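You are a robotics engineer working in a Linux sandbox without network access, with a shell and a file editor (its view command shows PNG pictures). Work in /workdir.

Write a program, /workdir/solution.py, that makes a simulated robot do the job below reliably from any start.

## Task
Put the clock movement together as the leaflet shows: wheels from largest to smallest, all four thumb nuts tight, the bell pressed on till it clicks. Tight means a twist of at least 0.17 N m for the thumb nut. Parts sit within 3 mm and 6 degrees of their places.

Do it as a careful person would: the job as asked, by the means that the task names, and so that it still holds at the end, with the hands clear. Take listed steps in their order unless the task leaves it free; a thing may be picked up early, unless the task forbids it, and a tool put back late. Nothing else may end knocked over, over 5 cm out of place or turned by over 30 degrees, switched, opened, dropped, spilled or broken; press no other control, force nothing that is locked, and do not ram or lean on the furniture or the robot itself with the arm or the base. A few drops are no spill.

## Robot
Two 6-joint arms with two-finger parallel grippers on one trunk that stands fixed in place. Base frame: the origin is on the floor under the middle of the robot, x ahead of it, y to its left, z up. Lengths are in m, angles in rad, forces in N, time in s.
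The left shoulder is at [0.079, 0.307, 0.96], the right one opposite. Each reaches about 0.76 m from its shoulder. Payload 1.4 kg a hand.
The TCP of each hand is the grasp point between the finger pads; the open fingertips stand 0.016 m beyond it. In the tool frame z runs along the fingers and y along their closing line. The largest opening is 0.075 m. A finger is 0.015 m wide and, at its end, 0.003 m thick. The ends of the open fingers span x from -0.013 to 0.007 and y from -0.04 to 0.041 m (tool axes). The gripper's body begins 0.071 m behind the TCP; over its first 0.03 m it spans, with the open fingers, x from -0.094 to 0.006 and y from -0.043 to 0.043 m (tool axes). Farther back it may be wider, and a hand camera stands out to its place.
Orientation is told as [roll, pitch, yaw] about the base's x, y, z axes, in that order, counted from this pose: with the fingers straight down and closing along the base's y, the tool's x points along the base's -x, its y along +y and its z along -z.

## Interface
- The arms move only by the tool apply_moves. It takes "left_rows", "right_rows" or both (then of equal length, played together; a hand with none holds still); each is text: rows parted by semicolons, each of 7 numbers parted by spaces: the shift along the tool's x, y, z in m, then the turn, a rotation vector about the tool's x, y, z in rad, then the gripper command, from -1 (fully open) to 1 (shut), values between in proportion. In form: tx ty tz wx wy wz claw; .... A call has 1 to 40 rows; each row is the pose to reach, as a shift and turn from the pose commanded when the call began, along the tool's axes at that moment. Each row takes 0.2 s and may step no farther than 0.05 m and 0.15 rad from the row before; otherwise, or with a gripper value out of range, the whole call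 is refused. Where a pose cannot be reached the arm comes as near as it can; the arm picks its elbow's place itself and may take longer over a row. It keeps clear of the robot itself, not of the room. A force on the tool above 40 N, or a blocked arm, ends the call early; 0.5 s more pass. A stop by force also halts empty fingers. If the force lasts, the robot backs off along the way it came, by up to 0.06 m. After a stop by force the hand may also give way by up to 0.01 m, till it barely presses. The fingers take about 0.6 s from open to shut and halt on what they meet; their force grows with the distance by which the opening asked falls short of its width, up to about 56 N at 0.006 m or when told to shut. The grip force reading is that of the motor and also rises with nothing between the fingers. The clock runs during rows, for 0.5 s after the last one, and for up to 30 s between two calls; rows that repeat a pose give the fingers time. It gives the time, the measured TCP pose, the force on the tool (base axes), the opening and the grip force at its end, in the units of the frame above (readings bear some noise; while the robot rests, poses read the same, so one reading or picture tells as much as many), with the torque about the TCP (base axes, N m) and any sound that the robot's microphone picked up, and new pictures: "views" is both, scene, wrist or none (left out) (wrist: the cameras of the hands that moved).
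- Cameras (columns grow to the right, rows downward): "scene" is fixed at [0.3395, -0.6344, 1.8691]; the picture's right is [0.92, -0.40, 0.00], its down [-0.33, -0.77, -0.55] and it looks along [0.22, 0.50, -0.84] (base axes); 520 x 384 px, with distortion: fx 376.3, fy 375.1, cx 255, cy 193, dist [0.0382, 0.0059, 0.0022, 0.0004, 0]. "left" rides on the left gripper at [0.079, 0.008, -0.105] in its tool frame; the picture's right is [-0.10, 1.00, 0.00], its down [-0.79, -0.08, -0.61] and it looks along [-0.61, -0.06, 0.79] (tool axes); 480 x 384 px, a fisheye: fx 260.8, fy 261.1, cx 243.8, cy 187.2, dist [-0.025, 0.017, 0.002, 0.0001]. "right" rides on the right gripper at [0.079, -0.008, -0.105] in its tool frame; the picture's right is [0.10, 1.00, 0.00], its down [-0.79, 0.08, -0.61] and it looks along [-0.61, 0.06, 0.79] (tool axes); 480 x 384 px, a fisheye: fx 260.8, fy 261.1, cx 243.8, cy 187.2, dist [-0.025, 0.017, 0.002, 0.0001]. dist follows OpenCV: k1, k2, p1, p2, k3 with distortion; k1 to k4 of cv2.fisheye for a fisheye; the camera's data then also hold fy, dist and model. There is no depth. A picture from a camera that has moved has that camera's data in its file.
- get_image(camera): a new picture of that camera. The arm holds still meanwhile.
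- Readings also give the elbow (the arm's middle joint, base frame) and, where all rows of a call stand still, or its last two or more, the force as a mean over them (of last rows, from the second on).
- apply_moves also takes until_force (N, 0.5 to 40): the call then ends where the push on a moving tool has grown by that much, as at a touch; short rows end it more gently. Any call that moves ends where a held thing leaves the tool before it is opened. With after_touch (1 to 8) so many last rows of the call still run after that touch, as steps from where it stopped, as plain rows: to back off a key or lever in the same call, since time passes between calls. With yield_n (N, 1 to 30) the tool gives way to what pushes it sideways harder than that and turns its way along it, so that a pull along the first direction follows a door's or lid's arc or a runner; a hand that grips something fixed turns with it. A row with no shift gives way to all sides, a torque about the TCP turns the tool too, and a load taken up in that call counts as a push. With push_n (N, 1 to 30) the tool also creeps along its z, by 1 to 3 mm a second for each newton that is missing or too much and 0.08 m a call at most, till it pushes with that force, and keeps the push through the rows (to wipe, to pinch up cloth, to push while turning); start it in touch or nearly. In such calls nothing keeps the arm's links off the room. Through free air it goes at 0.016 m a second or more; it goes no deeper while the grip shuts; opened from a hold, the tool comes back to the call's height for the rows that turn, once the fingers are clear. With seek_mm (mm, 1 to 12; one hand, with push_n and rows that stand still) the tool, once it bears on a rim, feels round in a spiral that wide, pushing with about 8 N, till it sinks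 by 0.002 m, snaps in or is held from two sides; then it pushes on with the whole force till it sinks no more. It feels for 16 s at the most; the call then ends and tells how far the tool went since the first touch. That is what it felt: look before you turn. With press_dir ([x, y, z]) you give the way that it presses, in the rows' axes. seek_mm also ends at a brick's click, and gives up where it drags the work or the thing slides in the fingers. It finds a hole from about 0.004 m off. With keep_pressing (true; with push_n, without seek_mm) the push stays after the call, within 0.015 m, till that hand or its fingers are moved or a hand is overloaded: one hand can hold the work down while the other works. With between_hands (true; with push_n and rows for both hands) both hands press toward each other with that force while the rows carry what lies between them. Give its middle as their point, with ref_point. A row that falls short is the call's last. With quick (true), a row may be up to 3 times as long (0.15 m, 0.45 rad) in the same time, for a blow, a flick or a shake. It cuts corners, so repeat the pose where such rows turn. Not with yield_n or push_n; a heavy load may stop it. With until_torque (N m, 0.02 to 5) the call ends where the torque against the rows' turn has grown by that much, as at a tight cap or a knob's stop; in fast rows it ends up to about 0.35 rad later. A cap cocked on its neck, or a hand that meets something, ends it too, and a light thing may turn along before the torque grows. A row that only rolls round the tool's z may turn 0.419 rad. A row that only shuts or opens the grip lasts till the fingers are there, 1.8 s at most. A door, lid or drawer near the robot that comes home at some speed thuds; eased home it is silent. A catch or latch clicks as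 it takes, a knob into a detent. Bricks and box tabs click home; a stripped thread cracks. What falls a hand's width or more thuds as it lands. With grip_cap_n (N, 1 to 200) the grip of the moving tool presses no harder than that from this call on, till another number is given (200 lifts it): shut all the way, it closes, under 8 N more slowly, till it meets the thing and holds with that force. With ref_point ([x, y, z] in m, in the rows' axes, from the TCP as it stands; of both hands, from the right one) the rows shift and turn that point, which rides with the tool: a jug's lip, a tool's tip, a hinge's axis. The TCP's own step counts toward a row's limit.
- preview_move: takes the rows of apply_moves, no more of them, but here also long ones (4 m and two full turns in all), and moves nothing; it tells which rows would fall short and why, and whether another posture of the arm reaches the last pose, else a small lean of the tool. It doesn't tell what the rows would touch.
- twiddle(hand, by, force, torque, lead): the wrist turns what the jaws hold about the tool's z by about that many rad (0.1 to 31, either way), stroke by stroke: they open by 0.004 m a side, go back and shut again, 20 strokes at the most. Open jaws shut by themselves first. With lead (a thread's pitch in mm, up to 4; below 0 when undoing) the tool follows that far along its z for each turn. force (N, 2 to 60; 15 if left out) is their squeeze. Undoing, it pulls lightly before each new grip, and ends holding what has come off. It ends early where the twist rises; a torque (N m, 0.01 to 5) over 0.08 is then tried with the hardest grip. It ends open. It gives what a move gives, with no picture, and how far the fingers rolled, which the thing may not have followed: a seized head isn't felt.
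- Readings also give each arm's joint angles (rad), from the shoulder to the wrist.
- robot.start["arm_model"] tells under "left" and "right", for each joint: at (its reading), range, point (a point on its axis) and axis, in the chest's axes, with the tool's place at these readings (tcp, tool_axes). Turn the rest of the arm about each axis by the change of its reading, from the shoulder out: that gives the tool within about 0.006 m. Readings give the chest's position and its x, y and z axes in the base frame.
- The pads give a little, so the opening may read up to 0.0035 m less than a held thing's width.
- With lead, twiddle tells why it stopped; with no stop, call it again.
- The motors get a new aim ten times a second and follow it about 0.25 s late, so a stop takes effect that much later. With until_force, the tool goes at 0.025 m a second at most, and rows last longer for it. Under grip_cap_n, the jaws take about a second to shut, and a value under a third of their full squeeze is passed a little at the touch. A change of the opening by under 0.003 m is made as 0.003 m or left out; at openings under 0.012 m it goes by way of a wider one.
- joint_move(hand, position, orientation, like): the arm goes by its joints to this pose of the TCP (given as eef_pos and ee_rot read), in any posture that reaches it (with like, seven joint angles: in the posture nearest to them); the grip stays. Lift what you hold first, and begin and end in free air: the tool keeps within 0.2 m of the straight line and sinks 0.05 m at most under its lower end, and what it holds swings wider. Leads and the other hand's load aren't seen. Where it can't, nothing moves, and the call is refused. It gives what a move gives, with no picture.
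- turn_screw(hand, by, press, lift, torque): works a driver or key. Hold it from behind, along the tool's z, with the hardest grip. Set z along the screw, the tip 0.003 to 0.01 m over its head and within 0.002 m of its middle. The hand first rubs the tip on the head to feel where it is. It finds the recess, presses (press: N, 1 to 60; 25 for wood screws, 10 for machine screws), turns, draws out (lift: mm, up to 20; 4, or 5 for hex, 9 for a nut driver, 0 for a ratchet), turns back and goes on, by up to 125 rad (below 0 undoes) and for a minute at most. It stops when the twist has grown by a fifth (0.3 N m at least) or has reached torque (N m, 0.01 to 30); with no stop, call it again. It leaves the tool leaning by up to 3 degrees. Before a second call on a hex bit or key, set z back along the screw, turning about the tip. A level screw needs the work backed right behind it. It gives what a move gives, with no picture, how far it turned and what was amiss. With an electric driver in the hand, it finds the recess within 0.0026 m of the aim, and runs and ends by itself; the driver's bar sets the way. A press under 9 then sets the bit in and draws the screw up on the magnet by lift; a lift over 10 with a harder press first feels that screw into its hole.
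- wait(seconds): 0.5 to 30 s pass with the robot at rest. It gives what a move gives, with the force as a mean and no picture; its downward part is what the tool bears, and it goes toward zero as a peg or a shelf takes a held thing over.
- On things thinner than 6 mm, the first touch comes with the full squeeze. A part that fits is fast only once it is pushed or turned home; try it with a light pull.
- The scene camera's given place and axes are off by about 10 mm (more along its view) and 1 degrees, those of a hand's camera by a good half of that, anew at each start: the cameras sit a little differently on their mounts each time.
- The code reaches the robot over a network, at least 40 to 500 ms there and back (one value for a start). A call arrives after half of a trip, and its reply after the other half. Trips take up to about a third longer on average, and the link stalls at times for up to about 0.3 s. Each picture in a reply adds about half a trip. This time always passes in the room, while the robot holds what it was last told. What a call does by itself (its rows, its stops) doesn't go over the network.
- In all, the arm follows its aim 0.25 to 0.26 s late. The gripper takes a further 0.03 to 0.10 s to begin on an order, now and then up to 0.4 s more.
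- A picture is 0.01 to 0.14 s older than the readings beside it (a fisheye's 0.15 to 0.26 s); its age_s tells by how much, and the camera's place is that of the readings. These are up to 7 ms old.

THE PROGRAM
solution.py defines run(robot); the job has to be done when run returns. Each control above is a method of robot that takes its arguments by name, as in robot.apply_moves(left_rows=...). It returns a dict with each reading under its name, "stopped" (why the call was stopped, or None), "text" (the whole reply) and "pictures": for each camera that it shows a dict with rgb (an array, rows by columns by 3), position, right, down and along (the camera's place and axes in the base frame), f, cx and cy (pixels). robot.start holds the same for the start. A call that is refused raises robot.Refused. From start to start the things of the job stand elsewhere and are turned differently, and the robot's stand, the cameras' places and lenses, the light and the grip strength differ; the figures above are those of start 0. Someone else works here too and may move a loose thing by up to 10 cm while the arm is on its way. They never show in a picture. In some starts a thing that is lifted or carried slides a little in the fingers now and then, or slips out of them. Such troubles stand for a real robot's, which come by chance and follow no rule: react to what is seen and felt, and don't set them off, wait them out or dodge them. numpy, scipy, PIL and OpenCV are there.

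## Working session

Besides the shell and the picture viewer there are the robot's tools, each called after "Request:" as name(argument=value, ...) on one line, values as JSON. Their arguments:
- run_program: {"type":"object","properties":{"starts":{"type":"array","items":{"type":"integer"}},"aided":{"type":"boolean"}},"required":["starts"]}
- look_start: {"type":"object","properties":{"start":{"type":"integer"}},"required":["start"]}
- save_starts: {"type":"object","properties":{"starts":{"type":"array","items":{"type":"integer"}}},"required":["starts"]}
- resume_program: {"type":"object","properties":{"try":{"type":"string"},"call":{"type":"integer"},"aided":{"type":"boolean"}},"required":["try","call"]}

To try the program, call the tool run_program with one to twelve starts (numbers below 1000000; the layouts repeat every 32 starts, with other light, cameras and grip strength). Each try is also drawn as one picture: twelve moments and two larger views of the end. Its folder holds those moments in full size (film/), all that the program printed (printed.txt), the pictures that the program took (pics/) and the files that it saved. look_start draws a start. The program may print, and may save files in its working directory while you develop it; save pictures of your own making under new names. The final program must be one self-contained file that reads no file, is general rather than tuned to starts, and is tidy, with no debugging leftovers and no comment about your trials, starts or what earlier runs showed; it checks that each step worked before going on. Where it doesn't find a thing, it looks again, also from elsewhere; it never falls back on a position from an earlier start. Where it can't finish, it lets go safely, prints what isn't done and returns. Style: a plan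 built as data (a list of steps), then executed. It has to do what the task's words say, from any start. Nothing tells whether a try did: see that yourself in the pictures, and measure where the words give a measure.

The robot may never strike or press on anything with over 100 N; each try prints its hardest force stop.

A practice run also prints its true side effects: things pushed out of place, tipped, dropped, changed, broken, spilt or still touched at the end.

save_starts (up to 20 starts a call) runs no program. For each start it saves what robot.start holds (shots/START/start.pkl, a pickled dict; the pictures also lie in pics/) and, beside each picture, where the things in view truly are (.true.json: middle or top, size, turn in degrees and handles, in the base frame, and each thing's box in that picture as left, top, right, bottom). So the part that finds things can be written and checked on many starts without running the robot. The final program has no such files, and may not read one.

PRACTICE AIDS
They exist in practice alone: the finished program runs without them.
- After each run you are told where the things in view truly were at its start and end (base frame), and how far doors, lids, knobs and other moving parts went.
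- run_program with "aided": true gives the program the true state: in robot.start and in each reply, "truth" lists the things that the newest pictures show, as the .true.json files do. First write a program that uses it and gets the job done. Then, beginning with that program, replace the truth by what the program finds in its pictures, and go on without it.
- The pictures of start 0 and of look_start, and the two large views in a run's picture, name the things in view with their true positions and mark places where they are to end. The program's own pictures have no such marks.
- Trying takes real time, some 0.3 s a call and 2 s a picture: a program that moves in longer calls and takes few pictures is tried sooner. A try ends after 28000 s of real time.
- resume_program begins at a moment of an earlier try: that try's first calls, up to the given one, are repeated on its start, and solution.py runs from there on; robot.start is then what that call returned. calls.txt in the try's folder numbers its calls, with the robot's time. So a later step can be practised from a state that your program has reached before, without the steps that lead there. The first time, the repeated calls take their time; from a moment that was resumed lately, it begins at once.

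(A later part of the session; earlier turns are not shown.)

```bash
cd /workdir; cat src/40_belief.py src/45_sight.py src/50_arm.py
```

```text
# ---------------------------------------------------------------- what is known, and how well

class Unknown:
    """A pose, or six joint offsets, that the filter estimates."""

    def __init__(self, value, slot):
        self.value, self.slot = value, slot

    def moved(self, start, step):
        self.value = start + step if start.ndim == 1 else nudged(start, step)


class Filter:
    def __init__(self):
        self.unknowns, self.covariance = [], np.zeros((0, 0))

    def add(self, value, sigma):
        size = len(self.covariance)
        self.unknowns.append(Unknown(value, slice(size, size + 6)))
        self.covariance = np.pad(self.covariance, (0, 6))
        self.loosen(self.unknowns[-1], sigma)
        return self.unknowns[-1]

    def loosen(self, unknown, sigma):
        self.covariance[unknown.slot, unknown.slot] += np.diag(sigma ** 2) if sigma.ndim == 1 else sigma

    def reset(self, unknown, value, sigma):
        unknown.value = value
        self.covariance[unknown.slot] = self.covariance[:, unknown.slot] = 0
        self.loosen(unknown, sigma)

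    def state(self):
        return [unknown.value for unknown in self.unknowns], self.covariance.copy()

    def restore(self, state):
        self.covariance = state[1].copy()
        for unknown, value in zip(self.unknowns, state[0]):
            unknown.value = value

    def linearise(self, predict, unknowns):
        expected, slopes = predict(), np.zeros((6, len(self.covariance)))
        for unknown in unknowns:
            value = unknown.value
            for k, step in enumerate(np.eye(6) * 1e-5):
                unknown.moved(value, step)
                slopes[:, unknown.slot.start + k] = step_between(expected, predict()) / 1e-5
            unknown.value = value
        return expected, slopes

    def expect(self, predict, unknowns):
        expected, slopes = self.linearise(predict, unknowns)
        return expected, slopes @ self.covariance @ slopes.T

    def absorb(self, predict, unknowns, fit):
        starts, change = [unknown.value for unknown in self.unknowns], np.zeros(len(self.covariance))
        for _ in range(3):
            expected, slopes = self.linearise(predict, unknowns)
            shared = self.covariance @ slopes.T
            gain = shared @ np.linalg.inv(np.eye(6) + fit.information @ slopes @ shared)
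            before, change = change, gain @ (fit.pull + fit.information @ (step_between(expected, fit.pose) + slopes @ change))
            for unknown, start in zip(self.unknowns, starts):
                unknown.moved(start, change[unknown.slot])
            if abs(change - before).max() < 0.005:
                break
        self.covariance -= gain @ fit.information @ shared.T
        self.covariance = (self.covariance + self.covariance.T) / 2


class Thing:
    """A part; its place is counted from what bears it: another thing, an arm, or (None) the base frame."""

    def __init__(self, belief, name, shape, pinch=0.0, width=0.0):
        """The fingertips take it at the height pinch, where it has that width."""
        self.belief, self.name, self.shape, self.standing = belief, name, shape, shape
        self.standing_pinch, self.standing_width = pinch * MM, width * MM
        self.local, self.bearer, self.found = belief.add(np.eye(4), np.zeros(6)), None, False
        self.screwed, self.dropped, self.pins = 0.0, False, {}

    def put(self, bearer, local, sigma):
        self.bearer, self.found = bearer, True
        self.belief.reset(self.local, local, sigma)

    def lose(self):
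        self.put(None, upright(*self.place[:2], BENCH), np.zeros(6))
        self.shape, self.found, self.dropped = self.standing, False, True

    @property
    def fallen(self):
        return isinstance(self.shape, Fallen)

    @property
    def pinch(self):
        return max(self.shape.spot, 7.5 * MM) if self.fallen else self.standing_pinch

    @property
    def width(self):
        return self.shape.width if self.fallen else self.standing_width

    def doubt(self, flat, height, lean, yaw):
        return spread(min(flat, 0.05) if self.fast else flat, height, lean, 0.01 if self.shape.round else yaw)

    @property
    def fast(self):
        """Whether it has been screwed on so far that it can't leave its stud."""
        return self.screwed > 1.5

    @property
    def known(self):
        return self.found and (self.bearer.known if isinstance(self.bearer, Thing) else True)

    @property
    def pose(self):
        return self.bearer.pose @ self.local.value if self.bearer else self.local.value

    @property
    def place(self):
        return self.pose[:3, 3]

    @property
    def unknowns(self):
        return [self.local] + (self.bearer.unknowns if self.bearer else [])


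class Limb:
    """Where a tool and its camera truly are, given the joint readings."""
    PLAY = spread(0.9, 0.9, 0.25, 0.25)

    def __init__(self, belief, side, reply):
        self.belief, self.side = belief, side
        self.offsets = belief.add(np.zeros(6), np.array([0.7, 1.2, 1.4, 2.3, 1.8, 2.5]) * DEG)
        self.play = belief.add(np.eye(4), self.PLAY)
        self.read(reply)
        data = reply['pictures'][side]
        left, _, right = np.linalg.svd(np.array([data['right'], data['down'], data['along']]).T)
        self.mount = belief.add(inverse(tool_pose(side, self.joints)) @ pose(data['position'], left @ right), spread(4, 9, 0.5, 0.5))

    def read(self, reply):
        axes = Rotation.from_euler('xyz', reply[self.side + '_ee_rot']).as_matrix() @ DOWN
        self.joints = joints_for(self.side, pose(reply[self.side + '_eef_pos'], axes))[0]
        self.reply, self.opening = reply, reply[self.side + '_opening']

    @property
    def pose(self):
        return tool_pose(self.side, self.joints + self.offsets.value) @ self.play.value

    @property
    def unknowns(self):
        return [self.offsets, self.play]

    @property
    def camera(self):
        return self.pose @ self.mount.value

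    def fit_mount(self, data):
        """Finds the camera's place on the hand from the outline of the fingers."""
        question = (lambda: inverse(self.mount.value), [self.mount])
        fit = Picture(data).fit(fingers(self.opening), *self.belief.expect(*question))
        if fit.score > 0.55:
            self.belief.absorb(*question, fit)
        return fit.score > 0.55

    def picture(self, data):
        """A new picture, with the hand blanked out."""
        picture, to_camera = Picture(data), inverse(self.mount.value)
        for side in (1, -1):
            for part in FINGER_PARTS:
                picture.cover(carried(to_camera, (part * MM + [0, self.opening / 2, 0]) * [1, side, 1]))
        picture.blind[295:] = 1
        return picture

    def question(self, thing):
        """The thing's pose in this camera, and the unknowns on which it depends."""
        return lambda: inverse(self.camera) @ thing.pose, list(dict.fromkeys([self.mount, *self.unknowns, *thing.unknowns]))


class Look:
    """One picture of one hand, used to update what is known."""

    def __init__(self, limb, things):
        self.limb, self.belief, self.things, self.joints = limb, limb.belief, things, limb.joints
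        self.picture = limb.picture(limb.reply['pictures'][limb.side])
        self.fits, self.later = {}, None
        self.belief.loosen(limb.offsets, np.full(6, 0.03 * DEG))
        self.belief.reset(limb.play, np.eye(4), limb.PLAY)

    def __enter__(self):
        """Takes the limb back to where it was for this picture; the joints' play is found anew with each."""
        self.later, self.limb.joints = self.limb.joints, self.joints
        self.belief.reset(self.limb.play, np.eye(4), self.limb.PLAY)
        return self

    def __exit__(self, *_):
        self.limb.joints = self.later
        self.belief.reset(self.limb.play, np.eye(4), self.limb.PLAY)

    def screens(self, thing):
        """The other things that may stand between the camera and this one."""
        camera, far = self.limb.camera, self.distance(thing)
        return [(other.shape, inverse(camera) @ other.pose) for other in self.things
                if other is not thing and other.known and self.distance(other) < far + 0.1
                and np.linalg.norm(other.place - thing.place) < 0.25]

    def distance(self, thing):
        return np.linalg.norm(thing.place - self.limb.camera[:3, 3])

    def shown(self, thing):
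        """The share of the thing's edges that the picture should show."""
        if not thing.known or self.distance(thing) > thing.shape.range:
            return 0
        at = inverse(self.limb.camera) @ thing.pose
        return self.picture.trace(thing.shape, at, self.screens(thing))[-1].sum() / thing.shape.weight.sum() * (at[2, 3] > 0.02)

    def try_fit(self, thing, doubt=None):
        expected, covariance = self.belief.expect(*self.limb.question(thing))
        if doubt is not None:
            covariance = covariance + (np.diag(doubt ** 2) if doubt.ndim == 1 else doubt)
        fit = self.picture.fit(thing.shape, expected, covariance, self.screens(thing))
        vague = math.sqrt(covariance[0, 0] + covariance[1, 1]) > 4 * MM
        fit.good = fit.score > thing.shape.needs + 0.07 * vague and fit.shown > thing.shape.share * (1 + vague)
        return fit

    def see(self, thing, doubt=None):
        """Finds the thing where it is expected or, failing that, within the doubt; tells whether it did."""
        self.fits.pop(thing, None)
        if self.shown(thing) < thing.shape.share:
            return False
        fit = self.try_fit(thing)
        if doubt is not None and fit.score < thing.shape.needs + 0.15:
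            other = self.try_fit(thing, np.hypot(doubt, spread(2, 3, 1.5, 1) * (not thing.shape.small)))
            if other.good and other.score > fit.score + 0.06:
                fit = other
                self.belief.loosen(thing.local, doubt)
                if not thing.shape.small:
                    self.belief.loosen(self.limb.offsets, np.full(6, 0.5 * DEG))
        self.fits[thing] = fit
        if fit.good:
            self.belief.absorb(*self.limb.question(thing), fit)
        return fit.good

    def see_held(self, thing, anew):
        """Finds how the thing sits in the fingers: anew, or where it has plainly slid along their pads or swung between them."""
        closing = thing.local.value[1, :3]
        slide = np.diag(thing.doubt(0.3, 2, 0.3, 2) ** 2)
        for way in np.r_[np.cross(closing, UP) * 0.7 * MM, 0, 0, 0], np.r_[np.cross(UP * thing.pinch, closing), closing] * 3 * DEG:
            slide = slide + np.outer(way, way)
        self.fits[thing], other = self.try_fit(thing), self.try_fit(thing, slide)
        if other.score > 0.35 and (anew or other.score > self.fits[thing].score + 0.1):
            self.fits[thing] = other
            self.belief.loosen(thing.local, slide / 4 if anew else slide)
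            self.belief.absorb(*self.limb.question(thing), other)

    def unexplained(self):
        """A copy in which the known small things and the bars of the large ones are hidden."""
        look = copy(self)
        look.picture = copy(self.picture)
        look.picture.blind = self.picture.blind.copy()
        with look:
            for thing in self.things:
                if thing.known and look.distance(thing) < 0.45:
                    for points in BARS.get(thing.shape, [thing.shape.points * [1.2, 1.2, 1]] * thing.shape.small):
                        look.picture.cover(carried(inverse(self.limb.camera) @ thing.pose, points))
        return look

    def saw(self, thing):
        return thing in self.fits and self.fits[thing].good


# ---------------------------------------------------------------- moving an arm

PINCH = np.array([-1.5, 0, 11.5]) * MM


def pinching(place, heading, tilt):
    """The tool pose that has the spot between the fingertips at this place."""
    return hand_pose(place, heading, tilt) @ pose(-PINCH)


def between(a, b, part):
    turn = Rotation.from_matrix(b[:3, :3] @ a[:3, :3].T).as_rotvec()
    return pose(a[:3, 3] + (b[:3, 3] - a[:3, 3]) * part, spin(turn * part) @ a[:3, :3])


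def straight(a, b, stride=0.02):
    step = step_between(a, b)
    count = max(1, math.ceil(np.linalg.norm(step[:3]) / stride), math.ceil(np.linalg.norm(step[3:]) / 0.13))
    return [between(a, b, (k + 1) / count) for k in range(count)]


class Arm(Limb):
    """Moves are lists of joint angles as the robot reads them; tool poses are true ones."""
    TREMOR = np.array([11, 25, -25, 20, 20, 20]) / 1000
    WRIST_TREMOR = np.array([0, 0, 0, 17, 19, 17]) / 1000
    STIFFNESS = np.array([75, 78, 70, 10.5, 9, 4.5])

    def __init__(self, robot, belief, side):
        super().__init__(belief, side, robot.start)
        self.robot, self.claw, self.held, self.parked, self.synced = robot, -1.0, None, False, False
        self.aim, self.sag, self.sag_gain = self.joints, np.zeros(6), 1.0
        self.studied, self.sounds = False, []

    @property
    def force(self):
        return np.array(self.reply[self.side + '_contact_force'])

    @property
    def twist(self):
        """How hard the held thing resists a clockwise turn about the upright through the pinch."""
        lever = -self.pose[:3, :3] @ PINCH
        return self.reply[self.side + '_ft_torque'][2] + np.cross(lever, self.force)[2]

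    @property
    def heading(self):
        return math.atan2(-self.pose[0, 1], self.pose[1, 1])

    @property
    def pinch(self):
        return carried(self.pose, PINCH)

    @property
    def aimed(self):
        """Where the present aim would take the tool in free air."""
        return self.pose_at(self.aim - self.sag)

    def distance_to(self, place):
        return np.linalg.norm((place - SHOULDER[self.side])[:2])

    def heading_to(self, place):
        return math.atan2(place[1] - SHOULDER[self.side][1], place[0] - SHOULDER[self.side][0])

    def pose_at(self, joints):
        return tool_pose(self.side, joints + self.offsets.value) @ self.play.value

    def joints_at(self, tool):
        return joints_for(self.side, tool @ inverse(self.play.value))[0] - self.offsets.value

    def aim_at(self, tool):
        return self.joints_at(tool) + self.sag

    def room(self, tool):
        """By how much the pose is within reach, in rad of the joint that is nearest to its end."""
        joints, spare = joints_for(self.side, tool)
        read = joints - self.offsets.value
        return min((read - JOINT_LOW).min(), (JOINT_HIGH - read).min(), read[2] - 0.58, spare * 30)

    def set_opening(self, opening):
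        self.claw = float(np.clip(1 - opening / 0.0375, -1, 1))

    def send(self, aims, look=False, **options):
        """Plays the aims in as many calls as it takes; tells whether they ran to their end."""
        aims = [aim.clip(JOINT_LOW, JOINT_HIGH) for aim in aims]
        while aims:
            part, aims, start = aims[:40], aims[40:], tool_pose(self.side, self.aim)
            steps = [step_between(start, tool_pose(self.side, aim)) for aim in part]
            rows = ';'.join(' '.join(f'{value:.6f}' for value in (*step, self.claw)) for step in steps)
            views = 'wrist' if look and not aims else 'none'
            self.read(self.robot.apply_moves(**{self.side + '_rows': rows}, views=views, **options))
            self.aim, self.parked = part[-1], False
            self.sounds.append(str(self.reply.get('heard') or ''))
            if self.reply['stopped']:
                self.aim, self.sag_gain, self.synced = self.joints + self.sag, 1.0, False
                return False
        return True

    def move(self, aims, look=False, **options):
        if not self.send(aims, look, **options):
            raise Trouble(f'the {self.side} arm was stopped ({self.reply["stopped"]})')

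    def pause(self, rows, look=False):
        self.move([self.aim] * rows, look)

    def sync(self):
        """In free air: after a stop the robot's own aim is unknown, and a move by the joints sets it anew."""
        tool = tool_pose(self.side, self.joints + self.sag)
        self.aim, self.sag_gain = self.joints + self.sag, 1.0
        self.read(self.robot.joint_move(hand=self.side, position=list(tool[:3, 3]), like=self.reply[self.side + '_joint angles'],
                                        orientation=list(Rotation.from_matrix(tool[:3, :3] @ DOWN).as_euler('xyz'))))
        self.synced = True

    def sweep(self, start, end, stride=0.035):
        count = 1
        while True:
            aims = [start + (end - start) * k / count for k in range(count + 1)]
            tools = [tool_pose(self.side, aim) for aim in aims]
            steps = np.array([step_between(a, b) for a, b in zip(tools, tools[1:])])
            excess = max(np.linalg.norm(steps[:, :3], axis=1).max() / stride, np.linalg.norm(steps[:, 3:], axis=1).max() / 0.12)
            if excess <= 1:
                return aims[1:]
            count = max(count + 1, int(count * excess))

    def through(self, tools, stride=0.035):
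        """Aims that lead from the present one through these poses."""
        aims = [self.aim]
        for tool in tools:
            aims += self.sweep(aims[-1], self.aim_at(tool), stride)
        return aims[1:]

    def line(self, tool, stride=0.02):
        return self.through(straight(self.aimed, tool, stride))

    def raised(self, tool, height):
        """The pose lifted to a height; drawn toward the shoulder as far as the reach asks, and swung out as the wrist asks."""
        tool = shifted(tool, UP * max(0, height - tool[2, 3]))
        inward = unit((SHOULDER[self.side] - tool[:3, 3]) * [1, 1, 0])
        for _ in range(80):
            _, _, elbow, pitch, _, _ = self.joints_at(tool)
            if pitch > JOINT_HIGH[3] - 0.08:
                tool = pose(tool[:3, 3], spin(np.cross(UP, inward) * 0.02) @ tool[:3, :3])
            elif elbow < 0.66:
                tool = shifted(tool, inward * 0.003)
            else:
                break
        return tool

    def lift(self, by, look=False):
        self.sag_gain = 1.0
        self.move(self.line(self.raised(self.pose, self.pose[2, 3] + by), 0.008), look)

    @staticmethod
    def tremor(aim, size, count=8):
        """A fading tremor frees the joints from their friction, so that they come to rest on their aim."""
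        return [aim + size * (1 - k / count) * (-1) ** k for k in range(count + 1)]

    def settle(self, aims, look=True):
        self.move(aims + self.tremor(aims[-1], self.TREMOR), look)
        if abs(self.aim - self.joints).max() > 0.13:
            self.synced = False
            raise Trouble(f'the {self.side} arm does not follow its aim')
        self.sag = self.sag + self.sag_gain * (self.aim - self.joints - self.sag)
        self.sag_gain = max(0.35, self.sag_gain / 2)

    def trim(self, change):
        """Turns joints by a little; a tremor frees those of the wrist, and friction holds the others that are not to turn."""
        aim = np.r_[self.aim[:3], (self.joints + self.sag)[3:]] + change
        self.move(self.tremor(aim, self.WRIST_TREMOR, 6))

    def nod(self, angle, look=False):
        """Lowers the tool by the shoulder alone: on that arc the other joints' friction cannot lead it astray."""
        aims = self.sweep(self.aim, self.aim + [0, angle, 0, 0, 0, 0], 0.003)
        self.move(aims + aims[-1:] * 2, look)

    @property
    def levers(self):
        """How each joint moves the fingertips."""
        return np.array([(carried(self.pose_at(self.joints + step), PINCH) - self.pinch) / 1e-4 for step in np.eye(6) * 1e-4])

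    def creep(self, place):
        """Takes the fingertips the last millimetres: by the wrist, and by the shoulder step by step against its friction."""
        for _ in range(6):
            if np.linalg.norm(place - self.pinch) < 0.9 * MM:
                break
            shoulder, pitch, sway = np.linalg.solve(self.levers[[1, 3, 4]].T, place - self.pinch).clip(-0.03, 0.03)
            self.trim(np.array([0, shoulder, 0, pitch, sway, 0]))
        self.pause(1, True)

    def bias(self, force):
        """How far the soft joints' aims have to lie off for the fingertips to push with this force."""
        return self.levers @ force / self.STIFFNESS

    def relax(self):
        self.move(self.sweep(self.aim, self.joints + self.sag, 0.01))

    def shut(self, look=False):
        self.claw = 1.0
        self.pause(5, look)

    def open(self, opening):
        self.set_opening(opening)
        self.pause(3)
```

```bash
cd /workdir; cat src/60_bench.py src/65_stance.py src/72_right.py
```

```text
# ---------------------------------------------------------------- getting about over the bench, and looking

TRAVEL = 0.93
WIDE_OPEN = 0.075
SIDES = 0, 0.4, -0.4


class Bench(Finder):
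    def __init__(self, robot):
        super().__init__()
        self.robot, self.missed = robot, []
        self.left, self.right = self.arms = [Arm(robot, self.belief, side) for side in SHOULDER]

    @staticmethod
    def arm_points(arm, tool, opening):
        """Points on the hand and on the motor that stands out from the wrist."""
        joints = joints_for(arm.side, tool)[0]
        motor = carried(tool, -LINKS[5]) + spin(UP * joints[0]) @ spin((0, joints[1:4].sum(), 0)) @ [-0.036, 0, 0]
        return np.vstack([carried(tool, hand_points(round(opening, 3))), motor + [[0.045, 0, 0], [0.032, 0.032, 0], [0.032, -0.032, 0]]])

    def clearance(self, arm, tool, opening, but=()):
        """How far a hand in this pose keeps from the things, and (with some allowance) from the bench and the chest."""
        points = self.arm_points(arm, tool, opening)
        gaps = [points[:, 2].min() - BENCH + 0.003]
        for thing in self.things:
            if thing.known and thing not in but and not isinstance(thing.bearer, Arm):
                near = points[points[:, 2] < BENCH + 0.13] if thing is not self.chest else points
                if len(near):
                    gaps.append(thing.shape.distance(carried(inverse(thing.pose), near)).min() - 0.006 * (thing is self.chest))
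        return min(gaps)

    def off_the_chest(self, arm, tool):
        """The pose, drawn back so far that the arm and its load pass the knobs."""
        points = self.arm_points(arm, tool, WIDE_OPEN)
        if arm.held:
            points = np.vstack([points, carried(tool @ arm.held.local.value, arm.held.shape.points)])
        depth = Drawers().intrusion(carried(inverse(self.chest.pose), points)) + 0.02 if self.chest.known else 0
        return shifted(tool, [-max(0, depth), 0, 0])

    def route(self, arm, tool, height=TRAVEL):
        """Aims that go up to a height, across, and down to the pose; the other arm is sent out of the way first."""
        for other in self.arms:
            if other is not arm and not other.parked:
                self.park(other)
        return self.way(arm, tool, height)

    def way(self, arm, tool, height):
        first, last = (arm.joints_at(arm.raised(end, height)) for end in (arm.aimed, tool))
        across = [arm.raised(arm.pose_at(joints), height) for joints in [first] + arm.sweep(first, last, 0.03)]
        return arm.through([self.off_the_chest(arm, via) for via in across] + [tool], 0.04)

    def park(self, arm):
        side = np.sign(SHOULDER[arm.side][1])
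        arm.move(self.way(arm, hand_pose((0.25, 0.45 * side, 0.98), 0.6 * side, 0.1), TRAVEL + 0.02))
        arm.parked = True

    def vantage(self, arm, spot, height, turn):
        """The most upright pose at this height from which the hand's camera has a clear view of the spot."""
        for tilt in np.arange(4, 46, 2) * DEG:
            tool = hand_pose(UP * height, arm.heading_to(spot) + turn, tilt)
            camera = tool @ arm.mount.value
            sight = camera[:3, :3] @ [0, -0.25, 1]
            tool = shifted(tool, spot - camera[:3, 3] - sight * (spot[2] - camera[2, 3]) / sight[2])
            if arm.room(tool) > 0.08 and np.allclose(self.off_the_chest(arm, tool), tool):
                return tool
        return None

    def glance(self, arm):
        if arm.side not in arm.reply.get('pictures', {}):
            arm.reply['pictures'] = self.robot.get_image(camera=arm.side)['pictures']
        return Look(arm, self.things)

    def view(self, arm, spot, height=TRAVEL, turn=0.0):
        """Goes to look at the spot; gives the picture in a list, which is empty where there is no vantage."""
        tool = self.vantage(arm, spot, height, turn)
        if tool is None:
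            return []
        if not arm.held:
            arm.set_opening(WIDE_OPEN)
        aims = self.route(arm, tool, min(height, TRAVEL))
        arm.move(aims + aims[-1:] * 2, True)
        return [self.glance(arm)]

    def calibrate(self):
        """Sets each arm's aim and finds its camera's place on the hand."""
        for arm in self.arms:
            arm.sync()
            if not any(arm.fit_mount(self.robot.get_image(camera=arm.side)['pictures'][arm.side]) for _ in range(3)):
                print(f'The {arm.side} fingers are hard to make out; going by the given place of that camera.')

    def survey_chest(self):
        looks = []
        for heading in (0.25, 0.0, 0.5):
            for arm in self.arms:
                way = -heading * np.sign(SHOULDER[arm.side][1])
                place = SHOULDER[arm.side] + [0.25 * math.cos(way), 0.25 * math.sin(way), 0.02]
                aims = self.way(arm, hand_pose(place, way, 25 * DEG), TRAVEL)
                arm.move(aims + aims[-1:] * 2, True)
                looks.append(self.glance(arm))
            if self.find_chest(looks):
                return looks
        raise Trouble('the chest of drawers was not found')

    def sweep_views(self, turn):
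        """Pictures of the whole bench, each taken by the nearer hand."""
        looks = []
        for k, across in enumerate(np.linspace(0.46, -0.42, 12)):
            depth = (0.1, 0.22)[(k + (turn != 0)) % 2]
            spot = self.chest.place + [-depth, across, 0]
            looks += self.view(self.left if spot[1] > 0 else self.right, spot, TRAVEL, turn)
        return looks

    def survey(self):
        """Adds pictures of the whole bench, from one side after another, till all things are found."""
        self.calibrate()
        looks, wanted = self.survey_chest(), [thing for thing in self.things if thing is not self.rest]
        for turn in SIDES:
            looks += self.sweep_views(turn)
            self.take_stock(looks)
            if all(thing.known for thing in wanted):
                return
        raise Trouble('not found: ' + ', '.join(thing.name for thing in wanted if not thing.known))

    def locate(self, thing, looks):
        """Tells whether these pictures show where the thing is."""
        may_lie = thing.standing in TURNED
        if thing.bearer is self.plate and self.plate.known and not thing.fast and self.evidence(thing, looks) < 0:
            thing.lose()
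        if may_lie and (thing.dropped or thing.fallen):
            thing.found = False
            self.compare([other for other in self.things if other is not self.chest and not isinstance(other.bearer, Arm)], looks)
            return self.find(thing, looks, False) or self.find_fallen(thing, looks) or self.find(thing, looks)
        self.take_stock(looks)
        return thing.known or may_lie and thing.bearer is not self.plate and self.find_fallen(thing, looks)

    def look_for(self, thing):
        """Looks round about the place where the thing was and, if that fails, everywhere."""
        spot, looks = thing.place * [1, 1, 0] + UP * BENCH, []
        for arm in sorted(self.arms, key=lambda arm: arm.distance_to(spot) + 0.2 * bool(arm.held)):
            if not looks:
                for turn in SIDES:
                    looks += self.view(arm, spot + [0, 0.15 * turn, 0], TRAVEL, turn)
        for turn in SIDES:
            if looks and self.locate(thing, looks):
                return
            looks += self.sweep_views(turn)
        if not self.locate(thing, looks):
            raise Trouble(f'the {thing.name} was not found')


# ---------------------------------------------------------------- choosing how to take a thing

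@dataclass(eq=False)
class Fitting:
    """A thing, its seat on the back plate, and how far the pin that it goes over stands above that seat."""
    thing: Thing
    seat: np.ndarray
    top: float

    @property
    def care(self):
        """How much an upright hand matters: a short thing in a tilted hand is hard to judge."""
        return 2.5 if self.thing.shape is NUT else 1.0


@dataclass
class Stance:
    """The hand's tilt, and its headings where it takes a thing and where it gives it up."""
    cost: float = math.inf
    arm: Arm = None
    tilt: float = 0.0
    take: float = 0.0
    give: float = 0.0


TILTS = np.arange(8, 51, 3) * DEG
TURNS = np.arange(-90, 91, 10) * DEG
WIDER_TO_TAKE, WIDER_TO_LEAVE = 0.02, 0.009
RELAY_COST = 3.0
BENCH_DEPTH = 0.35


def tilt_cost(tilt):
    return 0.15 * tilt / DEG + 0.02 * np.maximum(0, tilt / DEG - 25) ** 2


def cheapest(stances):
    return min([Stance(), *stances], key=lambda stance: stance.cost)


class Chooser(Bench):
    def awkwardness(self, arm, thing, place, heading, tilt, wider, rise):
        """How crowded and how twisted a pinch of the thing at this place is; infinite where it can't be done."""
        tool = pinching(place + UP * thing.pinch, heading, tilt)
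        if min(arm.room(tool), arm.room(shifted(tool, UP * rise))) < 0.07:
            return math.inf
        gap = self.clearance(arm, tool, thing.width + wider, [thing]) / MM
        return math.inf if gap < 1 else max(0, 7 - gap) + 1.5 * abs(wrapped(heading - arm.heading_to(place)))

    def giving(self, arm, thing, goal, top, tilt, headings=None):
        headings = arm.heading_to(goal[:3, 3]) + TURNS if headings is None else headings
        return min((self.awkwardness(arm, thing, goal[:3, 3], heading, tilt, WIDER_TO_LEAVE, top + 0.016), heading)
                   for heading in headings)

    def stance(self, arm, thing, start, goal, top, care=1.0):
        """The best way for this arm to carry the thing from one pose to another; the hand's tilt can't change on the way."""
        found = []
        for tilt in TILTS:
            if tilt_cost(tilt) * care > cheapest(found).cost:
                break
            takes = sorted((self.awkwardness(arm, thing, start[:3, 3], heading, tilt, WIDER_TO_TAKE, 0.036), heading)
                           for heading in arm.heading_to(start[:3, 3]) + TURNS)
            for cost, take in takes[:1] if thing.shape.round else takes:
                if cost < math.inf:
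                    bearing, turn = arm.heading_to(goal[:3, 3]), yaw_of(goal) - yaw_of(start)
                    headings = None if thing.shape.round else [bearing + wrapped(take + turn - bearing, math.pi)]
                    more, give = self.giving(arm, thing, goal, top, tilt, headings)
                    found.append(Stance(cost + more + tilt_cost(tilt) * care, arm, tilt, take, give))
        return cheapest(found)

    def free_room(self, points, but, overhang=0.0):
        """How far these spots on the bench lie from the things, from the chest's knobs and from the bench's front edge."""
        depth = -carried(inverse(self.chest.pose), points)[..., 0]
        gaps = [BENCH_DEPTH + overhang - depth, depth + overhang - Drawers.KNOB_LENGTH * MM]
        for thing in self.things:
            if thing.known and thing.bearer is None and thing not in (self.chest, *but):
                local = carried(inverse(upright(*thing.place, yaw_of(thing.pose))), points)
                gaps += [solid.beside(local) for solid in thing.shape.solids]
        return np.min(gaps, 0)

    def free_poses(self, thing, shape=None):
        """Poses in which the thing can be stood on the bench, each with the room round it."""
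        shape = shape or thing.shape
        ys = [other.place[1] for other in self.things if other.known and other is not self.chest]
        yaws = [0.0] if shape.round else np.arange(0, 180, 22.5) * DEG
        poses = [upright(x, y, BENCH, yaw) for x in self.chest.place[0] - np.arange(0.1, BENCH_DEPTH, 0.015)
                 for y in np.arange(min(ys), max(ys), 0.015) for yaw in yaws]
        gaps = self.free_room(np.array([carried(at, shape.points[::3]) for at in poses]), [thing]).min(1)
        return [(at, gap) for at, gap in zip(poses, gaps) if gap > 0.014]

    def relay(self, thing, goal, top, care):
        """The best way over a stop on the bench, where the thing is taken anew with another tilt or by the other hand."""
        best, free = (math.inf, None, None), self.free_poses(thing)
        for first in self.arms:
            for second in self.arms:
                def promise(option):
                    place = option[0][:3, 3]
                    return (max(first.distance_to(place), first.distance_to(thing.place))
                            + 2 * max(second.distance_to(place), second.distance_to(goal[:3, 3]) - 0.03) - min(option[1], 0.04))

                for stop, _ in sorted(free, key=promise)[:9:2]:
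                    there = self.stance(first, thing, thing.pose, stop, 0, 0.25)
                    if there.cost + RELAY_COST < best[0]:
                        cost = there.cost + RELAY_COST + self.stance(second, thing, stop, goal, top, care).cost
                        best = min(best, (cost, there, stop), key=lambda option: option[0])
        return best




# ---------------------------------------------------------------- standing up a part that has fallen

LEANS = np.arange(-40, 46, 5) * DEG
ACROSS = np.array([90, -90, 65, -65, 0]) * DEG
SKEWS = np.array([0, 15, -15, 35, -35, 60, -60, 90]) * DEG


class Righter(Handler):
    def ways_to_take(self, arm, thing):
        """Grips of a fallen part, each as cost, heading and lean. The best ones lie square across its axis."""
        bearing = arm.heading_to(thing.place)
        if thing.shape.tilt > 3:
            headings = [(0, bearing + turn) for turn in ACROSS]
        else:
            headings = [(abs(skew) / DEG, bearing + wrapped(yaw_of(thing.pose) + skew + half - bearing))
                        for skew in SKEWS for half in (0, math.pi)]
        for skew, heading in headings:
            for lean in LEANS:
                cost = self.awkwardness(arm, thing, thing.place, heading, lean, WIDER_TO_TAKE, 0.036)
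                if cost < math.inf:
                    yield cost + 2 * skew + 0.5 * tilt_cost(abs(lean)), heading, lean

    def ways_to_give(self, arm, thing, free):
        """For each lean the best open spot, and a heading at which the part lies handy for a further turn."""
        stops = sorted(free, key=lambda option: max(0.4, arm.distance_to(option[0][:3, 3])) - 2 * min(option[1], 0.07))[:40:4]
        for lean in LEANS:
            cost, k, heading = min(((self.awkwardness(arm, thing, stop[:3, 3], heading, lean, WIDER_TO_LEAVE, 0.036)
                                     + 8 * (turn == 0) + 0.3 * k, k, heading)
                                    for k, (stop, _) in enumerate(stops) for turn in ACROSS
                                    for heading in [arm.heading_to(stop[:3, 3]) + turn]), default=(math.inf, 0, 0))
            if cost < math.inf:
                yield cost + 0.5 * tilt_cost(abs(lean)), heading, lean, stops[k][0][:3, 3]

    def roll_over(self, thing):
        """Takes a fallen part, turns it toward upright by as much as the hand can lean, and sets it down."""
        plans, free = [], self.free_poses(thing, thing.standing)
        for arm in self.arms:
            takes = list(self.ways_to_take(arm, thing))
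            for more, give, end, stop in self.ways_to_give(arm, thing, free) if takes else ():
                for cost, take, start in takes:
                    axis = spin((0, start - end, 0)) @ spin(-UP * take) @ (thing.pose @ thing.shape.lie)[:3, 2]
                    axis = -axis if thing.standing is PILLAR and axis[2] < 0 else axis
                    left = math.atan2(np.hypot(*axis[:2]), axis[2])
                    plans.append((Stance(cost + more + left / DEG, arm, start, take, give), end, axis, left, stop))
        if not plans:
            raise Trouble(f'no hand can take the fallen {thing.name}')
        stance, end, axis, left, stop = min(plans, key=lambda plan: plan[0].cost)
        self.pick(thing, stance)
        spot, yaw = carried(thing.local.value, UP * thing.shape.spot), math.atan2(axis[1], axis[0])
        thing.shape = Fallen(TURNED[thing.standing], left)
        axes = hand_pose((0, 0, 0), -yaw, end)[:3, :3].T
        thing.put(stance.arm, pose(spot, axes) @ pose(-UP * thing.shape.spot), thing.doubt(0.5, 0.5, 2, 0.5))
        self.set_down(stance.arm, upright(*stop, stance.give + yaw), stance.give)

    def stand_up(self, thing):
        """Sees to it that the thing's place is known and that it stands upright."""
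        for _ in range(6):
            if not thing.known:
                self.look_for(thing)
            if not thing.fallen:
                return
            if isinstance(thing.bearer, Arm):
                self.put_away(thing.bearer)
            else:
                self.roll_over(thing)
            thing.lose()
        raise Trouble(f'the {thing.name} could not be stood up')
```

```bash
cd /workdir; cat src/70_handle.py
```

```text
# ---------------------------------------------------------------- picking up, and putting over a pin

FEELING_ROUND = np.array([(0, 0), (0, 0), (-1.8, 0), (1.8, 0), (0, 1.5), (0, -1.5), (-3.5, 0), (3.5, 0)]) * MM
FEELING_CLOSELY = np.array([(0, 0), (0, 0), (0, 0), (-1.1, 0), (1.1, 0), (0, 1.1), (0, -1.1), (0, 0), (-2, 0), (2, 0)]) * MM
SOUNDING = np.array([0, 4]) * MM


class Handler(Chooser):
    def look(self, arm, target=None, doubt=None, anew=False):
        """Updates what is known from a picture of this hand: the large things first, for they tell best how the hand stands."""
        look = self.glance(arm)
        for thing in sorted(self.things, key=lambda thing: (thing.shape.small, thing is not target, -look.shown(thing))):
            if thing is arm.held:
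                look.see_held(thing, anew)
            elif thing is target and doubt is not None:
                look.see(thing, doubt)
            elif thing is not self.chest and not isinstance(thing.bearer, Arm):
                look.see(thing, None if thing.shape.small or thing.bearer else thing.doubt(6, 0.1, 0.1, 3))
        return look

    def watch(self, arm, thing, within):
        """Looks, and makes sure that the thing is still there, within so many mm."""
        for doubt in within, 2 * within:
            look = self.look(arm, thing, thing.doubt(doubt, 0.2, 0.1, doubt / 2))
            if look.saw(thing) or thing not in look.fits or thing.fast and look.saw(self.plate):
                return
            arm.pause(1, True)
        if look.fits[thing].score > thing.shape.needs - 0.12:
            return
        self.missed.append(thing)
        raise Trouble(f'the {thing.name} is not where it was')

    def study(self, arm):
        """Views of the back plate from three sides tell how this arm's readings are off."""
        for turn in () if arm.studied else (0.6, -0.6, 0):
            if self.view(arm, self.plate.place + UP * 0.04, TRAVEL + 0.02, turn):
                self.look(arm, self.plate)
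        arm.studied = True

    def approach(self, arm, thing, tool):
        """Goes to the travelling height over the pose, and looks whether it is safe to go down."""
        aims = self.route(arm, arm.raised(tool, TRAVEL))
        arm.move(aims + aims[-1:] * 2, True)
        self.watch(arm, thing, 6)

    def straddle(self, arm, thing, spot, heading, tilt, heights):
        """Brings the open fingertips down round a spot of the thing."""
        self.approach(arm, thing, pinching(carried(thing.pose, spot) + UP * heights[0], heading, tilt))
        for up in heights:
            arm.settle(arm.line(pinching(carried(thing.pose, spot) + UP * up, heading, tilt)))
            self.watch(arm, thing, 3)
        self.centre(arm, thing, spot, heading, tilt)

    def centre(self, arm, thing, spot, heading, tilt, aims=None):
        """Brings the fingertips closely round the spot, first by these aims if any are given."""
        miss = np.ones(3)
        for _ in range(5):
            if np.linalg.norm(miss) > 7 * MM:
                arm.settle(aims or arm.line(pinching(carried(thing.pose, spot), heading, tilt)))
            else:
                arm.creep(carried(thing.pose, spot))
            self.watch(arm, thing, 2)
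            aims, miss = None, arm.pinch - carried(thing.pose, spot)
            if np.linalg.norm(miss[:2]) < (2.3 if thing.fast else 1.6) * MM and abs(miss[2]) < 2 * MM:
                return
        if np.linalg.norm(miss) > 4 * MM:
            raise Trouble(f'the fingers did not get round the {thing.name}')

    @staticmethod
    def take_over(arm, thing):
        """From now on the hand bears the thing, which the pads have squared up between them."""
        local = inverse(arm.pose) @ thing.pose
        axis = unit(local[:3, 2] * [1, 0, 1])
        across = unit(local[:3, 0] - axis * (local[:3, 0] @ axis))
        foot = carried(local, UP * thing.pinch) * [1, 0, 1] - axis * thing.pinch
        thing.put(arm, pose(foot, np.c_[across, np.cross(axis, across), axis]), thing.doubt(0.5, 0.5, 0.7, 1))
        arm.held, thing.dropped = thing, False

    def pick(self, thing, stance):
        arm = stance.arm
        self.study(arm)
        arm.set_opening(thing.width + WIDER_TO_TAKE)
        self.straddle(arm, thing, UP * thing.pinch, stance.take, stance.tilt, (0.035, 0.016 - thing.pinch / 4))
        arm.shut(True)
        if abs(arm.opening + 0.0015 - thing.width) > (thing.width / 2 if thing.fallen else 0.003):
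            raise Trouble(f'the fingers did not close on the {thing.name} as they should')
        self.take_over(arm, thing)
        self.look(arm, anew=True)
        arm.lift(0.036)
        arm.lift(0.014, True)
        self.check_hold(arm)
        self.look(arm, anew=True)

    @staticmethod
    def check_hold(arm):
        if arm.opening < arm.held.width / 2:
            raise Trouble(f'the {arm.held.name} has slipped out of the fingers')

    @staticmethod
    def holding(arm, goal, heading):
        """The tool pose that has the held thing at the goal: upright, or leaning a little to spare the arm a full stretch."""
        local = arm.held.local.value
        tool = hand_pose((0, 0, 0), heading, math.atan2(-local[0, 2], -local[2, 2]))
        tool = pose(axes=spin(np.cross((tool @ local)[:3, 2], UP))) @ tool
        if not arm.held.shape.round:
            tool = upright(0, 0, 0, wrapped(yaw_of(goal) - yaw_of(tool @ local), math.pi)) @ tool
        for lean in range(4):
            leaning = pose(axes=spin(-tool[:3, 1] * lean * DEG)) @ tool
            placed = shifted(leaning, goal[:3, 3] - (leaning @ local)[:3, 3])
            if arm.joints_at(placed)[2] > 0.6:
                break
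        return placed

    @staticmethod
    def nodded(arm, joints, level):
        """The joint angles after a nod that takes the held thing's foot to this level."""
        for _ in range(3):
            foot = (arm.pose_at(joints) @ arm.held.local.value)[:3, 3]
            joints = joints + np.eye(6)[1] * (foot[2] - level) / (arm.distance_to(foot) - LINKS[0, 0])
        return joints

    def miss(self, arm, joints, goal):
        """By how much a nod from these joint angles would miss the goal: along x and y, and by the turn at the corners."""
        at = arm.pose_at(self.nodded(arm, joints, goal[2, 3])) @ arm.held.local.value
        turn = 0 if arm.held.shape.round else wrapped(yaw_of(at) - yaw_of(goal), math.pi)
        return np.r_[at[:2, 3] - goal[:2, 3], turn * np.hypot(*STUDS[0]) * MM]

    def hover(self, arm, goal, heading, height):
        return arm.pose_at(self.nodded(arm, arm.joints_at(self.holding(arm, goal, heading)), goal[2, 3] + height))

    def take_aim(self, arm, goal, heading):
        """Holds the thing over a goal (a function, as each picture tells more of it) so that a nod will take it there."""
        for _ in range(4):
            arm.settle(arm.line(self.hover(arm, goal(), heading, 0.01)))
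            self.watch(arm, self.plate, 3)
            if np.linalg.norm(self.miss(arm, arm.joints, goal())) < 3 * MM and arm.held.place[2] > goal()[2, 3] + 4 * MM:
                break
        for _ in range(3):
            if np.linalg.norm(self.miss(arm, arm.joints, goal())) < 0.7 * MM:
                break
            for _ in range(4):
                miss = self.miss(arm, arm.joints, goal())
                if np.linalg.norm(miss) < 0.5 * MM:
                    break
                slopes = np.array([self.miss(arm, arm.joints + step, goal()) - miss for step in np.eye(6)[3:] * 1e-3]).T / 1e-3
                damping = np.diag([1e-5, 1e-5, 1e-2 if arm.held.shape.round else 1e-5])
                arm.trim(np.r_[0, 0, 0, -np.linalg.solve(slopes.T @ slopes + damping, slopes.T @ miss).clip(-0.06, 0.06)])
            self.watch(arm, self.plate, 2)

    def sink(self, arm, level, depth):
        """Nods down to a level and on, till the held thing is so deep below it or bears on something; tells whether it bears."""
        free, still = arm.force[2], 0
        arm.nod(self.nodded(arm, arm.joints, level - MM)[1] - arm.joints[1] + 0.008)
        for _ in range(10):
            height = arm.held.place[2]
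            if height < level - depth or still >= 3 or arm.force[2] - free > 6:
                break
            arm.nod(0.006)
            still = still + 1 if arm.held.place[2] > height - 0.7 * MM else 0
        return arm.held.place[2] >= level - depth

    def off_seat(self, fitting):
        """Where the thing's foot is, counted from its seat."""
        return carried(inverse(self.plate.pose @ fitting.seat), fitting.thing.place)

    def bear_at(self, arm, fitting, height):
        """The held thing bears at this height over its seat. That tells what pictures tell least: how far from the camera it is."""
        thing = fitting.thing
        sight = unit(thing.place - arm.camera[:3, 3])
        way = 17 * sight * sight[2] + UP
        wrong = np.clip(height - self.off_seat(fitting)[2], -3.5 * MM, 3.5 * MM)
        thing.local.value = shifted(thing.local.value, arm.pose[:3, :3].T @ way * wrong / way[2])

    def put_over(self, arm, fitting, heading):
        """Gets the held thing's hole over the top of its pin; where it bears on the pin, tries a little to the side.
        A nut is first made to bear beside its hole."""
        def goal():
            return shifted(self.plate.pose @ fitting.seat, spin(UP * heading) @ [*aside, fitting.top] - drift)

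        shape, depth = fitting.thing.shape, min(fitting.top - 0.5 * MM, 8 * MM)
        aside, drift = np.zeros(2), np.zeros(3)
        self.approach(arm, self.plate, self.hover(arm, goal(), heading, 0.018))
        self.check_hold(arm)
        arm.settle(arm.line(self.hover(arm, goal(), heading, 0.018)))
        self.watch(arm, self.plate, 3)
        for aside in [SOUNDING] * (shape is NUT) + list(FEELING_ROUND if shape.round else FEELING_CLOSELY):
            self.take_aim(arm, goal, heading)
            above = arm.aim - np.eye(6)[1] * 0.015
            bears = self.sink(arm, goal()[2, 3], depth + 2 * MM * (aside is SOUNDING))
            self.look(arm, self.plate)
            self.check_hold(arm)
            off = self.off_seat(fitting)
            if off[2] < fitting.top - 0.62 * depth and np.linalg.norm(off[:2]) < 5 * MM and aside is not SOUNDING:
                return
            if bears and shape.round:
                self.bear_at(arm, fitting, fitting.top)
            elif bears:
                drift = (0.5 * (drift + arm.held.place - goal()[:3, 3]) * [1, 1, 0]).clip(-2.5 * MM, 2.5 * MM)
            arm.move(arm.sweep(arm.aim, above))
        raise Trouble(f'the {fitting.thing.name} did not go over its pin')

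    def lower(self, arm, fitting, heading):
        """Slides the held thing down its pin."""
        for beyond in 0.004, 0.008, 0.012, 0.016:
            aims = arm.line(self.holding(arm, shifted(self.plate.pose @ fitting.seat, -UP * beyond), heading), 0.004)
            arm.move(aims + (arm.tremor(aims[-1], arm.WRIST_TREMOR, 6) if beyond > 0.01 else aims[-1:]))
            if self.off_seat(fitting)[2] < 1.5 * MM:
                break
        self.look(arm, self.plate)
        self.check_hold(arm)
        if self.off_seat(fitting)[2] > max(6 * MM, fitting.top / 2):
            raise Trouble(f'the {fitting.thing.name} is stuck on its pin')
        if fitting.thing.shape is NUT:
            self.bear_at(arm, fitting, 0)
            if np.linalg.norm(self.off_seat(fitting)[:2]) > 5 * MM:
                raise Trouble('the thumb nut is beside its stud')

    def hand_over(self, arm, seat):
        """From now on the back plate bears the held thing."""
        thing, arm.held = arm.held, None
        turn = 0 if thing.shape.round else round((yaw_of(thing.pose) - yaw_of(self.plate.pose)) / math.pi) * math.pi
        thing.put(self.plate, seat @ upright(0, 0, 0, turn), thing.doubt(0.4, 0.7, 0.5, 0.5))
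        self.belief.loosen(self.plate.local, spread(0.5, 0, 0, 0.3))

    @staticmethod
    def withdraw(arm, opening):
        arm.relax()
        arm.open(opening)
        arm.sag = np.zeros(6)
        arm.lift(0.055, True)

    def set_down(self, arm, goal, heading):
        thing = arm.held
        arm.move(self.route(arm, arm.raised(self.hover(arm, goal, heading, 0.02), TRAVEL)))
        for height in 0.025, 0.01:
            arm.settle(arm.line(self.hover(arm, goal, heading, height)))
            self.look(arm)
        self.sink(arm, BENCH, 0.015)
        self.check_hold(arm)
        if thing.place[2] > BENCH + 0.015:
            raise Trouble(f'the {thing.name} did not come down on the bench')
        arm.held = None
        thing.put(None, upright(*thing.place[:2], BENCH, yaw_of(thing.pose)), thing.doubt(2, 0.3, 0.1, 2))
        self.withdraw(arm, thing.width + WIDER_TO_LEAVE)
        self.look(arm, thing, thing.doubt(4, 0.1, 0.1, 3))

    def put_away(self, arm):
        """Stands the held thing on the nearest free spot of the bench."""
        thing, local = arm.held, arm.held.local.value
        for goal, _ in sorted(self.free_poses(thing), key=lambda option: np.linalg.norm(option[0][:2, 3] - thing.place[:2]) - 2 * min(option[1], 0.04))[:200]:
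            cost, heading = self.giving(arm, thing, goal, 0, math.atan2(-local[0, 2], -local[2, 2]), self.headings_for(arm, goal))
            if cost < math.inf:
                return self.set_down(arm, goal, heading)
        raise Trouble(f'there is no free spot for the {thing.name}')

    def headings_for(self, arm, goal):
        """The headings at which the hand may hold its load at the goal; None for all."""
        if arm.held.shape.round:
            return None
        bearing = arm.heading_to(goal[:3, 3])
        return [bearing + wrapped(arm.heading + yaw_of(goal) - yaw_of(arm.held.pose) - bearing, math.pi)]

    def fetch(self, fitting):
        """Gets the thing into a hand that can take it to its seat; gives that arm and its heading there."""
        thing, goal = fitting.thing, self.plate.pose @ fitting.seat
        if isinstance(thing.bearer, Arm):
            arm, local = thing.bearer, thing.local.value
            cost, heading = self.giving(arm, thing, goal, fitting.top, math.atan2(-local[0, 2], -local[2, 2]), self.headings_for(arm, goal))
            if cost < math.inf:
                return arm, heading
            self.put_away(arm)

        def direct():
            return cheapest(self.stance(arm, thing, thing.pose, goal, fitting.top, fitting.care) for arm in self.arms)

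        stance = direct()
        if stance.cost > 2 * RELAY_COST:
            cost, there, stop = self.relay(thing, goal, fitting.top, fitting.care)
            if cost < stance.cost:
                self.pick(thing, there)
                self.set_down(there.arm, stop, there.give)
                stance = direct()
        if stance.arm is None:
            self.missed.append(thing)
            raise Trouble(f'no hand can take the {thing.name} to its place')
        self.pick(thing, stance)
        return stance.arm, stance.give
```

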